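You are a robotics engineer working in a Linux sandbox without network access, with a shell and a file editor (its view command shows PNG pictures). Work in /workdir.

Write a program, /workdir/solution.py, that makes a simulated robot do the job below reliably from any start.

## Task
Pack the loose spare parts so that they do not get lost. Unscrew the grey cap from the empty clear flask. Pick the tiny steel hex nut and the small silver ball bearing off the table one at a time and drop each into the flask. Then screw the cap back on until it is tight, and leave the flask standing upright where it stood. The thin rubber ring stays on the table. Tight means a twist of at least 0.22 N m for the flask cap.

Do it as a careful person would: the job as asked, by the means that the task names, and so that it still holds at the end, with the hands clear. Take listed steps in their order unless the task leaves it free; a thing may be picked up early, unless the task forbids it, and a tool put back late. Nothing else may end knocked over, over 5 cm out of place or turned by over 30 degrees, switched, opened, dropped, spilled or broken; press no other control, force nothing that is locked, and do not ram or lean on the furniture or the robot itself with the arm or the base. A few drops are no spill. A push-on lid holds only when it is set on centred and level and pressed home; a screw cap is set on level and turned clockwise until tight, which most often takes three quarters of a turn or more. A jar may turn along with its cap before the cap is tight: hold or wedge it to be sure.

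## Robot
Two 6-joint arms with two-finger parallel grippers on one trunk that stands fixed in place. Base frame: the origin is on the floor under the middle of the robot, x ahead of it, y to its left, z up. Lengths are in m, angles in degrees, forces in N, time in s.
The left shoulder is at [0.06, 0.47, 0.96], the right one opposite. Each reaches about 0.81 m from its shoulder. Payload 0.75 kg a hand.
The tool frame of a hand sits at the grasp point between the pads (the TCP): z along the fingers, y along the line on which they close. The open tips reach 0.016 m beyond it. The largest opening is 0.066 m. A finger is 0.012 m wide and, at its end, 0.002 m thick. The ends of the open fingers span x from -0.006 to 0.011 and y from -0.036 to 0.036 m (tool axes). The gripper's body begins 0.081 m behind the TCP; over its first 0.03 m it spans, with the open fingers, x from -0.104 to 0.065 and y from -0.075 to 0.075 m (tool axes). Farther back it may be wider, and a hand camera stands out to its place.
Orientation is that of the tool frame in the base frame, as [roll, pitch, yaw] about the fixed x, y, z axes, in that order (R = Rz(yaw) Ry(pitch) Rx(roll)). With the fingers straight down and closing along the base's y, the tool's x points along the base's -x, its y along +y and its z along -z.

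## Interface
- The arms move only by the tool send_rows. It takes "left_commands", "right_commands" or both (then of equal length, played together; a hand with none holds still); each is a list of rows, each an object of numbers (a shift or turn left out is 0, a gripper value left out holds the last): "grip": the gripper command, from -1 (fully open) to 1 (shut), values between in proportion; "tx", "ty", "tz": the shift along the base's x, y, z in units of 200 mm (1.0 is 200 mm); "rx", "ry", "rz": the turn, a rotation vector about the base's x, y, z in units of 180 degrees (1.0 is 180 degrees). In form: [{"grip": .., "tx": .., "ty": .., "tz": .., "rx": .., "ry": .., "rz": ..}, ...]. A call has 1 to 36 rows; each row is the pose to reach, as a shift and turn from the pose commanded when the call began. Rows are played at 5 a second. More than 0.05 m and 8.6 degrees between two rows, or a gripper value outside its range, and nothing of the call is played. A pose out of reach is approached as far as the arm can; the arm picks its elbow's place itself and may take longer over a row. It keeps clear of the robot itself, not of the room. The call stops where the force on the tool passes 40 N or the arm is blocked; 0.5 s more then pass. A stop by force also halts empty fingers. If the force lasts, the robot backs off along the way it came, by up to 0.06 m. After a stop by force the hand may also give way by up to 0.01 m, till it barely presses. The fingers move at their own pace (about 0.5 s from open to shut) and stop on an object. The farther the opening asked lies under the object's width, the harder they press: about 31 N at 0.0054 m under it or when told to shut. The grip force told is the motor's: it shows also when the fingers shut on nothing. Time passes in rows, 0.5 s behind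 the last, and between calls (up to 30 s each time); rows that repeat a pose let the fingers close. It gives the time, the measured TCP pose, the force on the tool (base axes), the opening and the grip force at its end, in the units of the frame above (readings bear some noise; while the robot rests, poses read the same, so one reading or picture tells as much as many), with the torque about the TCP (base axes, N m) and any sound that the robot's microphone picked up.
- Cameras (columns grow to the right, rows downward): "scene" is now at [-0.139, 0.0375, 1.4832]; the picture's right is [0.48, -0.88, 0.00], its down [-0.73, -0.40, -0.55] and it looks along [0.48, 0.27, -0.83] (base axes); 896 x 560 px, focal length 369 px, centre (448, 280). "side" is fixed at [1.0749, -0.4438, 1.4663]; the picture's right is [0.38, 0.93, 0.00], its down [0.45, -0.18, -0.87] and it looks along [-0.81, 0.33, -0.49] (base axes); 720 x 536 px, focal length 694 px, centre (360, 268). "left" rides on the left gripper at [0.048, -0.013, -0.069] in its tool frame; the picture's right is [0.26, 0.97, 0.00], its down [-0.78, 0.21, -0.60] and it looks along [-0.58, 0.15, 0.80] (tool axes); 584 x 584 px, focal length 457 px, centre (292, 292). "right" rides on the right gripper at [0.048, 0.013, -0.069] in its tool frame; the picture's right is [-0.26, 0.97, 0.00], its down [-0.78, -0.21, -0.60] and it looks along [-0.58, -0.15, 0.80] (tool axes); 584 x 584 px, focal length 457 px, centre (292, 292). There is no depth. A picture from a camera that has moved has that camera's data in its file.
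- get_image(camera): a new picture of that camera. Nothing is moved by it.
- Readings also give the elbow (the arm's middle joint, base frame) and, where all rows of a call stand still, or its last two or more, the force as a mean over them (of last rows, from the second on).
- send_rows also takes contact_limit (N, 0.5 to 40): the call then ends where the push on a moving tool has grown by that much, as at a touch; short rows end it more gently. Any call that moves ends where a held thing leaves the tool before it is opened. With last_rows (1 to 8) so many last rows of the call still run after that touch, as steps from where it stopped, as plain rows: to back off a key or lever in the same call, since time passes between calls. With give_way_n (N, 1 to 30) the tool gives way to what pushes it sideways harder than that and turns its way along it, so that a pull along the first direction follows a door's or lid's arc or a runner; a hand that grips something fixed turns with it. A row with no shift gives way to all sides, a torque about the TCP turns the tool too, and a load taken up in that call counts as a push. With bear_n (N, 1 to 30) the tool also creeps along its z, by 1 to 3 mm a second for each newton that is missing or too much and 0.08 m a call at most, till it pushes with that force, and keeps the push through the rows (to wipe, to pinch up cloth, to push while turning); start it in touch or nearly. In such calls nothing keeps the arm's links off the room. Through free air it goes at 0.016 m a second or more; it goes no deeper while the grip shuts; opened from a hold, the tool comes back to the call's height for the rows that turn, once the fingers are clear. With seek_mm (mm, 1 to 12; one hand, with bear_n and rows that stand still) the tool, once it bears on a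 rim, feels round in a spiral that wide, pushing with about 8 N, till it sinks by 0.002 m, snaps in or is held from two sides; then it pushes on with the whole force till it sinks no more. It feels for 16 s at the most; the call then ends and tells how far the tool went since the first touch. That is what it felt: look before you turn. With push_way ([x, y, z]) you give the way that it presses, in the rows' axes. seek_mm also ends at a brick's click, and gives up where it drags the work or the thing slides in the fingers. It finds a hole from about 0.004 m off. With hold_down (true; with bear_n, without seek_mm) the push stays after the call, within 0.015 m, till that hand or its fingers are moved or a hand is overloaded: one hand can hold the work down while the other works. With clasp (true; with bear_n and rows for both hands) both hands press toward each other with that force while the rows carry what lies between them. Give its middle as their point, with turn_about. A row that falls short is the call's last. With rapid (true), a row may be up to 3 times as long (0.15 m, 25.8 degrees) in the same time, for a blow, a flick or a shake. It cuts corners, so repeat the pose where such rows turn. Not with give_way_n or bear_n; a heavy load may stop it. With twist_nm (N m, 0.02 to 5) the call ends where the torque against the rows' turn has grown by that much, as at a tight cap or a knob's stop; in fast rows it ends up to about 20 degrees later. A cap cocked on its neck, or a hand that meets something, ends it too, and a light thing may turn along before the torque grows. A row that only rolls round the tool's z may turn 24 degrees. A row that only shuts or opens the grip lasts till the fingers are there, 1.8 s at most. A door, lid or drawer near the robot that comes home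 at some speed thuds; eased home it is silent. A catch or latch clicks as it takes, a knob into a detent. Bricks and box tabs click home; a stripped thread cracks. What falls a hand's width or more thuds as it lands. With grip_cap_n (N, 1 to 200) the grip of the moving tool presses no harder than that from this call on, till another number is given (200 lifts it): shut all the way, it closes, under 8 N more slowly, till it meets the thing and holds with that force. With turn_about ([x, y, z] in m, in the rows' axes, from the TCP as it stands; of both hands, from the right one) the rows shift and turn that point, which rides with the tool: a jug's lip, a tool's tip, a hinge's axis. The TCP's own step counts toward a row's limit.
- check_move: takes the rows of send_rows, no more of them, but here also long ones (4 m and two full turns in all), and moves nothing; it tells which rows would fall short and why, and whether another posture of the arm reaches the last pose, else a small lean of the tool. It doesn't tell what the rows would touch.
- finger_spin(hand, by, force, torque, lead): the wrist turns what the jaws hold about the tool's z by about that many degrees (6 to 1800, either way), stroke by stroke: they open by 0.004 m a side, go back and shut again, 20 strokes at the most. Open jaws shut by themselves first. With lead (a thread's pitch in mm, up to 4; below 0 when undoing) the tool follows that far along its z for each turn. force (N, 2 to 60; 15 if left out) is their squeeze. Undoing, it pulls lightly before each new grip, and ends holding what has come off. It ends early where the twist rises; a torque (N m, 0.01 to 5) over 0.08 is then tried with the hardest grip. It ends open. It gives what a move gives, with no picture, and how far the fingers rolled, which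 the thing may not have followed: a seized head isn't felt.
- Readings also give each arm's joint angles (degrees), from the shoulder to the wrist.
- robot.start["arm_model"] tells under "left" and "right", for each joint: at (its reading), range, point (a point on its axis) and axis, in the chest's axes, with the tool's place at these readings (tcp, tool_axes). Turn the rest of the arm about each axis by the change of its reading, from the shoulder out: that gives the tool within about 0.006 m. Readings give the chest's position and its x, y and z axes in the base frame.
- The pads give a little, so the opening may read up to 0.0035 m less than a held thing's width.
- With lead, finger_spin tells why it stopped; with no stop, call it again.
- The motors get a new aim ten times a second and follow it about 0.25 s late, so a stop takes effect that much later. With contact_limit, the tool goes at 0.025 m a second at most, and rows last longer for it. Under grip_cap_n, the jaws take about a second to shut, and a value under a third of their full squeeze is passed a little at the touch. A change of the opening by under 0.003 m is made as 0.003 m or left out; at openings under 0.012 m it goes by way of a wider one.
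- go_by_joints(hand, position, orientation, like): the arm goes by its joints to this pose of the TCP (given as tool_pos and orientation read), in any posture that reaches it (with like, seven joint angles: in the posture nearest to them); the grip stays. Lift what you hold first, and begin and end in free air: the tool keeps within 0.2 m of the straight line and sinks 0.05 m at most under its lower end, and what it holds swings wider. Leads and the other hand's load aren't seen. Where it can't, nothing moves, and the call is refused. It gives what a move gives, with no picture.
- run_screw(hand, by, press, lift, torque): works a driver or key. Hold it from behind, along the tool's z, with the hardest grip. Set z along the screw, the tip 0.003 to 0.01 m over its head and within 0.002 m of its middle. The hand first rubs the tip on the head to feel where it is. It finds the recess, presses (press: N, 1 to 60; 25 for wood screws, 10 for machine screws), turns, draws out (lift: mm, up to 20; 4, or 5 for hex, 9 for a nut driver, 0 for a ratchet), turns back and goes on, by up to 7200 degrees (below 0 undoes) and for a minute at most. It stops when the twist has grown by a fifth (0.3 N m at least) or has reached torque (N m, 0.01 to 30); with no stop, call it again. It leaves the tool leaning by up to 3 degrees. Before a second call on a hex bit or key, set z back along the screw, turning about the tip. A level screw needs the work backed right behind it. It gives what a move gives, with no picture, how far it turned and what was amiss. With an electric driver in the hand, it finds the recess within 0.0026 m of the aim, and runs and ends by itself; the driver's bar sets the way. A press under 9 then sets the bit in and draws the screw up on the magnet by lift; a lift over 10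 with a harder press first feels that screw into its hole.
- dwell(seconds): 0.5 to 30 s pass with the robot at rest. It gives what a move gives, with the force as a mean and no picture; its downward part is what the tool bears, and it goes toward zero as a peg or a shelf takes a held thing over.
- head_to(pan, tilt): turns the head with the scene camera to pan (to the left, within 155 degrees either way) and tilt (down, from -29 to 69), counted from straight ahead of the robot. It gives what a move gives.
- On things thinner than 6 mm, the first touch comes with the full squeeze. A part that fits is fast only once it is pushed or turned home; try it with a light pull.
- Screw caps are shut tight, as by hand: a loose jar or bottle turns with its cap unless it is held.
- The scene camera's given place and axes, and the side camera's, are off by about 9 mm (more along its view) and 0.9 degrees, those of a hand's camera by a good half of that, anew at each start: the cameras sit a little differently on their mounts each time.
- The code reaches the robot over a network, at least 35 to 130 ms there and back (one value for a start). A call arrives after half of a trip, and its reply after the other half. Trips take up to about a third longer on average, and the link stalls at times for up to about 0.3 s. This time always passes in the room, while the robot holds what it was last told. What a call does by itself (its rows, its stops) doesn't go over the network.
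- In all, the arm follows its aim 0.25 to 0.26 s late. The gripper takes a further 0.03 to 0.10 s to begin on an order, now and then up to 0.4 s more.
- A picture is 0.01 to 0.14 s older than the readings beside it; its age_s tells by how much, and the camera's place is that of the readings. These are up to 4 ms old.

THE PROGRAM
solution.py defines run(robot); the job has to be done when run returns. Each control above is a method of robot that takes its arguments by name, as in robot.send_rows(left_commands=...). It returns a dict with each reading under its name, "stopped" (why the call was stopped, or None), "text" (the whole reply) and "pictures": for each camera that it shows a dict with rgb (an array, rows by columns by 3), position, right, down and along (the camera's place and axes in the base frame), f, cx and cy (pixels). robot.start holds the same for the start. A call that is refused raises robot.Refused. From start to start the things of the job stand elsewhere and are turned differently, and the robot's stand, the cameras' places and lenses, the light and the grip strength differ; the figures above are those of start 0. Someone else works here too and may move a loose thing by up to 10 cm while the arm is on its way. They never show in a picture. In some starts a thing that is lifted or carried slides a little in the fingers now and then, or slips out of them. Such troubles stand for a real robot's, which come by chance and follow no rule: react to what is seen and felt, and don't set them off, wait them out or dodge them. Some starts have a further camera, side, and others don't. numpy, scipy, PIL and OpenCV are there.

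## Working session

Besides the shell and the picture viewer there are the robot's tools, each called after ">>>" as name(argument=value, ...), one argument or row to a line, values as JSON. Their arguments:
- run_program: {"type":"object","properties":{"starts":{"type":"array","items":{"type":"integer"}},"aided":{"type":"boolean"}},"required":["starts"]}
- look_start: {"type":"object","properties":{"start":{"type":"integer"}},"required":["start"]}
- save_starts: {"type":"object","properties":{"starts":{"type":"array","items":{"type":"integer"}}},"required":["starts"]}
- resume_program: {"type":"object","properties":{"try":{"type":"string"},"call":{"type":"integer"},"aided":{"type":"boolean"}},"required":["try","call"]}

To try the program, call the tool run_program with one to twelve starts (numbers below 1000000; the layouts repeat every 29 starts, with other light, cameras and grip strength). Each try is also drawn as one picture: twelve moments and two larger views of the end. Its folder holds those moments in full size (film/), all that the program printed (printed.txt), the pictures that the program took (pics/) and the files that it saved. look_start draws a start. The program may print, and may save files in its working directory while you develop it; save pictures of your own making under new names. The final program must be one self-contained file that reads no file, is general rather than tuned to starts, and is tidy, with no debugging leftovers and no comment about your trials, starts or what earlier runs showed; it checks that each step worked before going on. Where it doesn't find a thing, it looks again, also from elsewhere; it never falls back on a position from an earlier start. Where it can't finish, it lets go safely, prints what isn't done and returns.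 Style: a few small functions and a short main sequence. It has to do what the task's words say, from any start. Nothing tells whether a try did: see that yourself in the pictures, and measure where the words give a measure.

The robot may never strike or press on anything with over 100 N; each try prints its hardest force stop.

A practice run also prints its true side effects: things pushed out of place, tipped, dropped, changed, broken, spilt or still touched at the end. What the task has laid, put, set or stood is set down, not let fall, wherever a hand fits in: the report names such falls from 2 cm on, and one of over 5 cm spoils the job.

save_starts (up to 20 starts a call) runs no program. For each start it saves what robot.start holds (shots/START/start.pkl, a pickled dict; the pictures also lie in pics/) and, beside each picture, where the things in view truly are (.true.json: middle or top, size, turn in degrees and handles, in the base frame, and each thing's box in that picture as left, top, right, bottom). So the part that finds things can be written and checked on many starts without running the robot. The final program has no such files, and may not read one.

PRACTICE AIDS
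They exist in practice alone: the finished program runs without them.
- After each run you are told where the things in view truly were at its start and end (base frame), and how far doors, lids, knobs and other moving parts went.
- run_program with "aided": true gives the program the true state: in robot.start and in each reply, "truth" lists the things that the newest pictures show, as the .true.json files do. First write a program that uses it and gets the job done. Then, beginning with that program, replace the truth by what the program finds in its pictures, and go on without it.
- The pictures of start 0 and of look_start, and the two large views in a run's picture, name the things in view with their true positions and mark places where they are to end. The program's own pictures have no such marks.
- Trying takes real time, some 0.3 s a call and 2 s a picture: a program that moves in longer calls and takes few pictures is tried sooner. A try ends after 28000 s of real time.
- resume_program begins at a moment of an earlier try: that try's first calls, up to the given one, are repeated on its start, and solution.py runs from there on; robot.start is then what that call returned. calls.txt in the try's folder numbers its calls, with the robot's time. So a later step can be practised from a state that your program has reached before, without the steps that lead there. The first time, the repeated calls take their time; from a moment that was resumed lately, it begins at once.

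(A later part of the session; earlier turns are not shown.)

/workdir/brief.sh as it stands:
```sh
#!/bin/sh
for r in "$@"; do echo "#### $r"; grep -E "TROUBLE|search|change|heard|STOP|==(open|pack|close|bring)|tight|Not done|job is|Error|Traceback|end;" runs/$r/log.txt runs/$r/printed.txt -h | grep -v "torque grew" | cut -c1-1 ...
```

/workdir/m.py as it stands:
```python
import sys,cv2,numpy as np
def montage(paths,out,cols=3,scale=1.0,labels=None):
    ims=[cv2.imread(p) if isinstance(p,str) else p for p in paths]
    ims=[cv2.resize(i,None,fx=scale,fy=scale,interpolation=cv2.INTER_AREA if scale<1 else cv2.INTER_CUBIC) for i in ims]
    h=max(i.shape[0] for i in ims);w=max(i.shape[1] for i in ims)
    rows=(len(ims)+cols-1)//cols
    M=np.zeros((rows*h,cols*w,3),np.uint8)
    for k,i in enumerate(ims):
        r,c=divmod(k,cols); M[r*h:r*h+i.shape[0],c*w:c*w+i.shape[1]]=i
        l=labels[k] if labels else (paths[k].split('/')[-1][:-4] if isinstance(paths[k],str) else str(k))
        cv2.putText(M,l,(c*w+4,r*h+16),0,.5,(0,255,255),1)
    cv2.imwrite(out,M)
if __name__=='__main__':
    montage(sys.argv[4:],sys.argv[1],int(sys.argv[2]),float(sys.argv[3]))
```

View /workdir/chk.png

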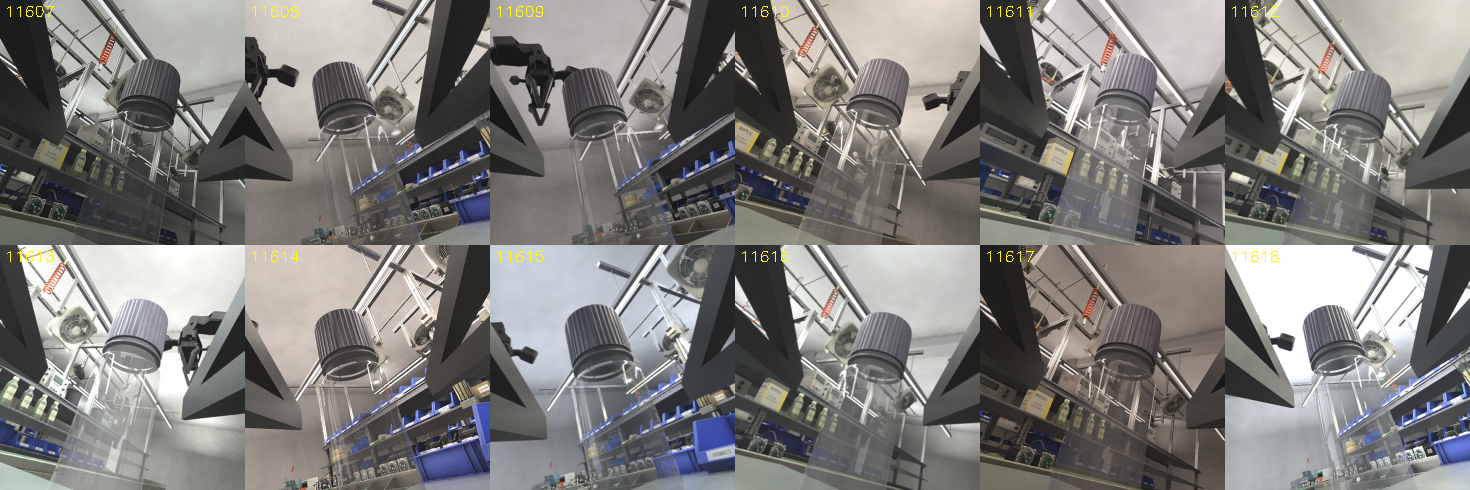

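View /workdir/chk_end.png

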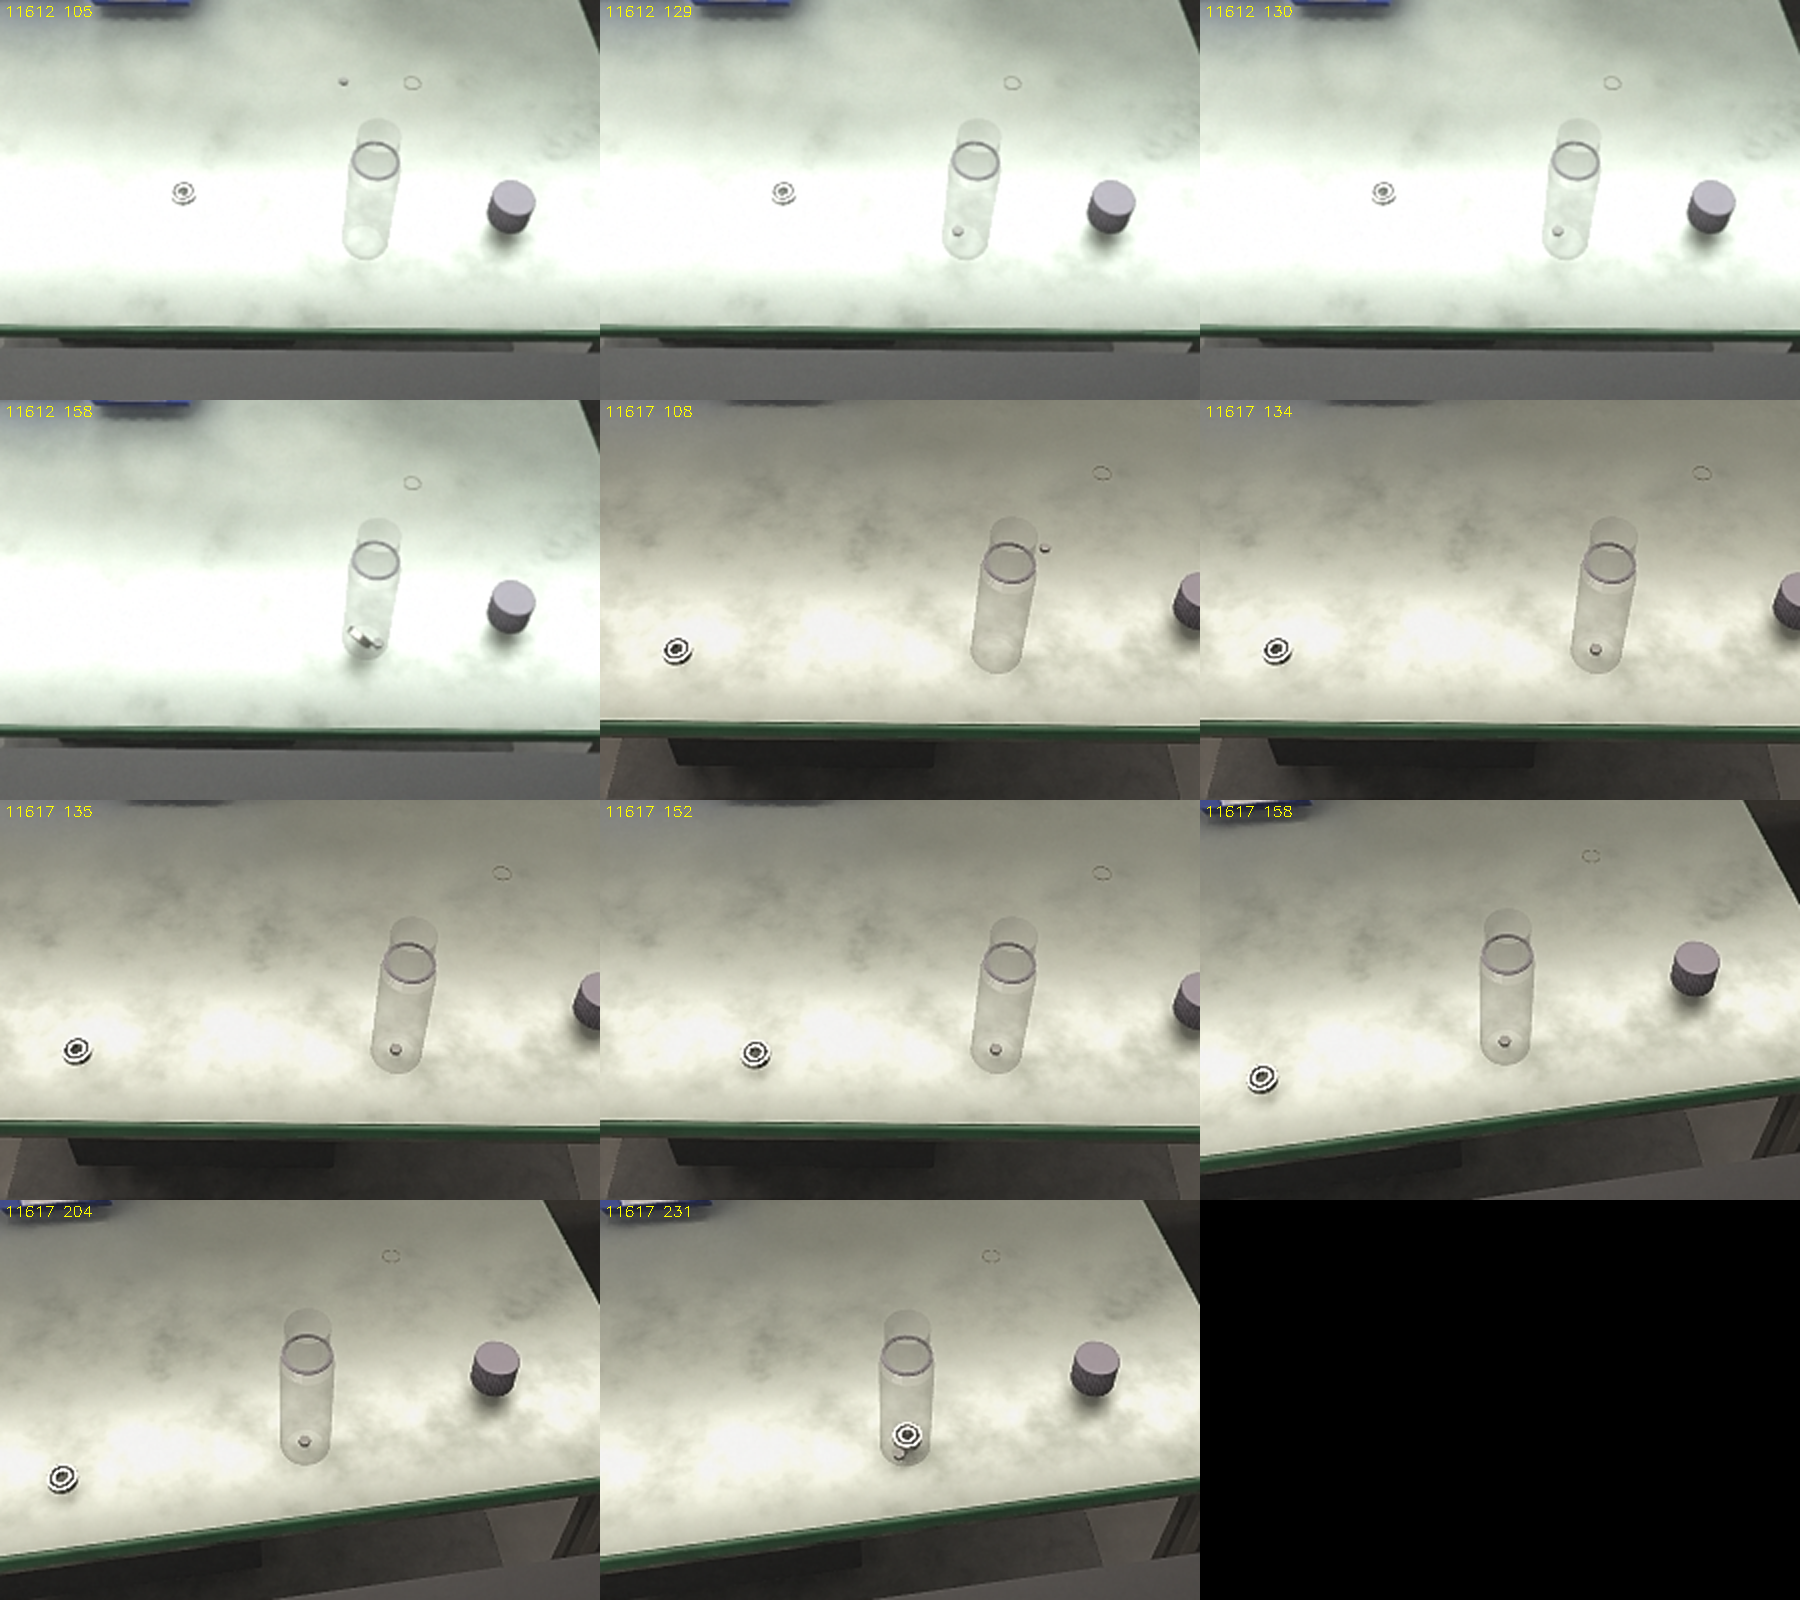

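```bash
cd /workdir && python3 - <<'E'
import cv2
from m import montage
ims=[];lab=[]
for s,fs in (('11614',['108_scene','110_right','113_right','128_scene','177_right','179_right']),('11615',['109_scene','111_right','113_right','130_scene','179_right','181_right'])):
    for f in fs:
        im=cv2.imread(f'runs/068_start{s}/pics/{f}.png')
        if 'scene' in f: im=cv2.resize(im[210:450,360:600],(584,584),interpolation=cv2.INTER_CUBIC)
        ims.append(im);lab.append(s+' '+f)
montage(ims,'chk.png',6,.55,lab)
E
sed -n 95,120p runs/068_start11614/calls.txt | tr '\n' ';'
```

```text
95 193.1 s send_rows;96 194.7 s send_rows;97 196.3 s send_rows;98 197.9 s send_rows;99 200.3 s send_rows;100 202.0 s send_rows;101 203.8 s send_rows;102 209.2 s send_rows;103 210.4 s head_to;104 210.5 s get_image;105 213.1 s send_rows;106 213.2 s get_image;107 216.0 s send_rows;108 216.1 s get_image;109 220.1 s send_rows;110 220.1 s get_image;111 222.2 s send_rows;112 222.2 s get_image;113 225.8 s send_rows;114 225.9 s get_image;115 227.9 s send_rows;116 228.0 s get_image;117 230.8 s send_rows;118 230.8 s get_image;119 233.2 s send_rows;120 233.3 s get_image;
```

View /workdir/chk.png

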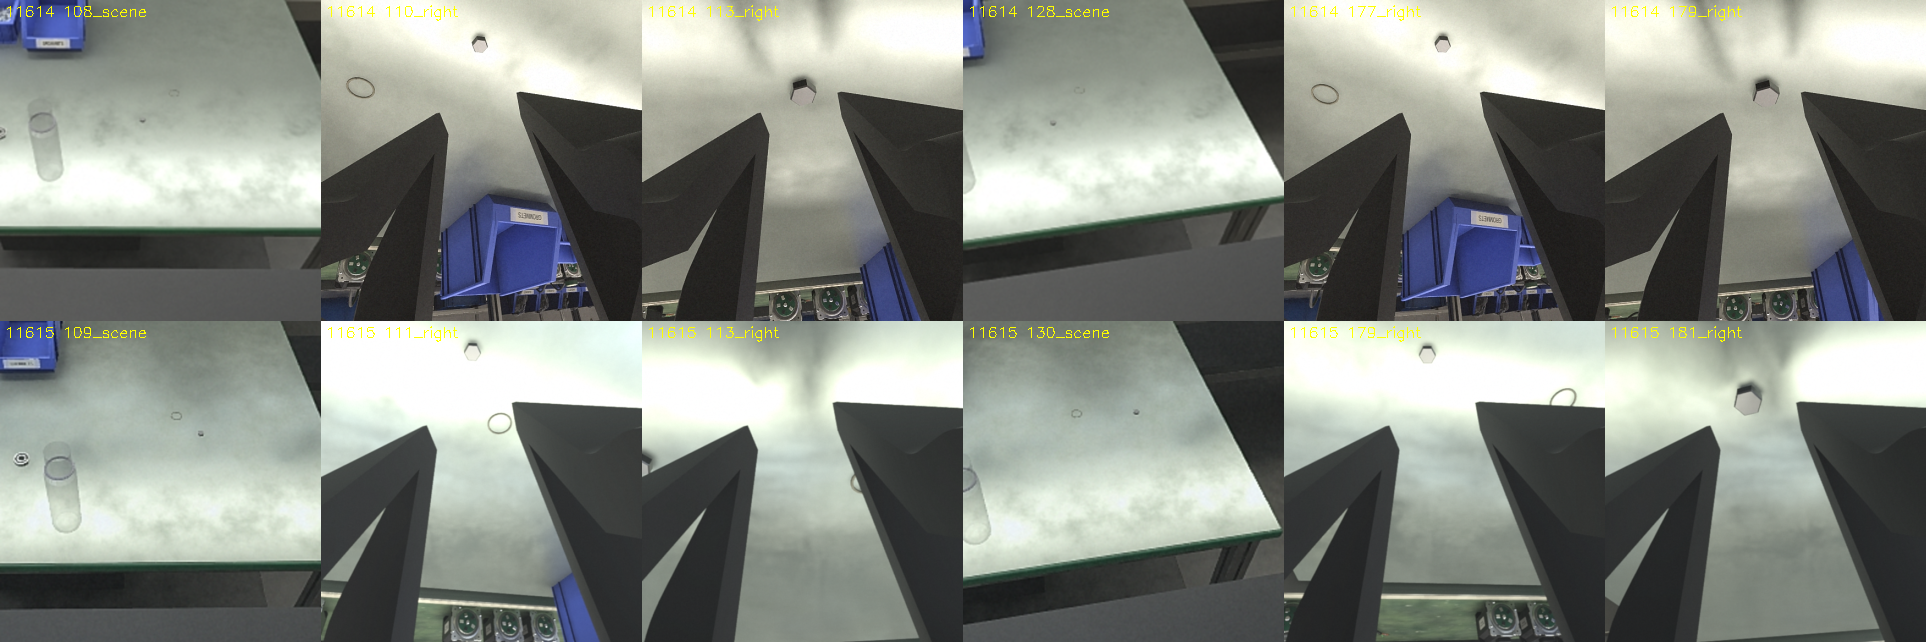

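```bash
cd /workdir && for r in runs/06[678]_start*; do cmp -s $r/solution.py solution.py || echo "DIFFERENT $r"; done; ls -d runs/06[678]_start* | wc -l; grep -H . runs/06[678]_start*/printed.txt | grep -v "The job is done" | sed 's#runs/##; s#/printed.txt##' | uniq -c; echo; grep -l "The job is done" runs/06[678]_start*/printed.txt | wc -l; grep -nE "open\(|pickle|truth|imread|imwrite|import os|TODO" solution.py
```

```text
36
      1 066_start8714:the nut is not where it was; looking again
      1 066_start8714:the right arm was stopped in row 4 (right hand): the force on the tool passed its limit at 40 N (the readings are from after the stop); the commanded pose is now the measured one; looking again
      1 066_start8715:the bearing is not where it was; looking again
      1 066_start8718:the nut is not where it was; looking again
      1 066_start8720:the nut is not where it was; looking again
      1 067_start11600:the bearing is not where it was; looking again
      1 067_start11601:the nut is not where it was; looking again
      1 067_start11603:the bearing is not where it was; looking again
      1 067_start11605:the nut slipped out of the fingers
      1 067_start11605:the nut is not seen in the flask; looking again
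      5 067_start11605:no hand has room for the nut at [ 0.88 -0.22  0.8 ]; looking again
      1 067_start11605:Not done: pack the nut
      1 067_start11606:the nut is not where it was; looking again
      1 067_start8726:the bearing is not where it was; looking again
      1 067_start8727:the bearing is not where it was; looking again
      1 068_start11608:the bearing slipped out of the fingers
      1 068_start11613:the nut is not where it was; looking again
      1 068_start11614:the nut is not in the right hand; looking again
      1 068_start11615:the nut is not in the right hand; looking again
      1 068_start11616:the nut is not where it was; looking again
      1 068_start11617:the bearing slipped out of the fingers
      1 068_start11617:the bearing is not seen in the flask; looking again

35
```

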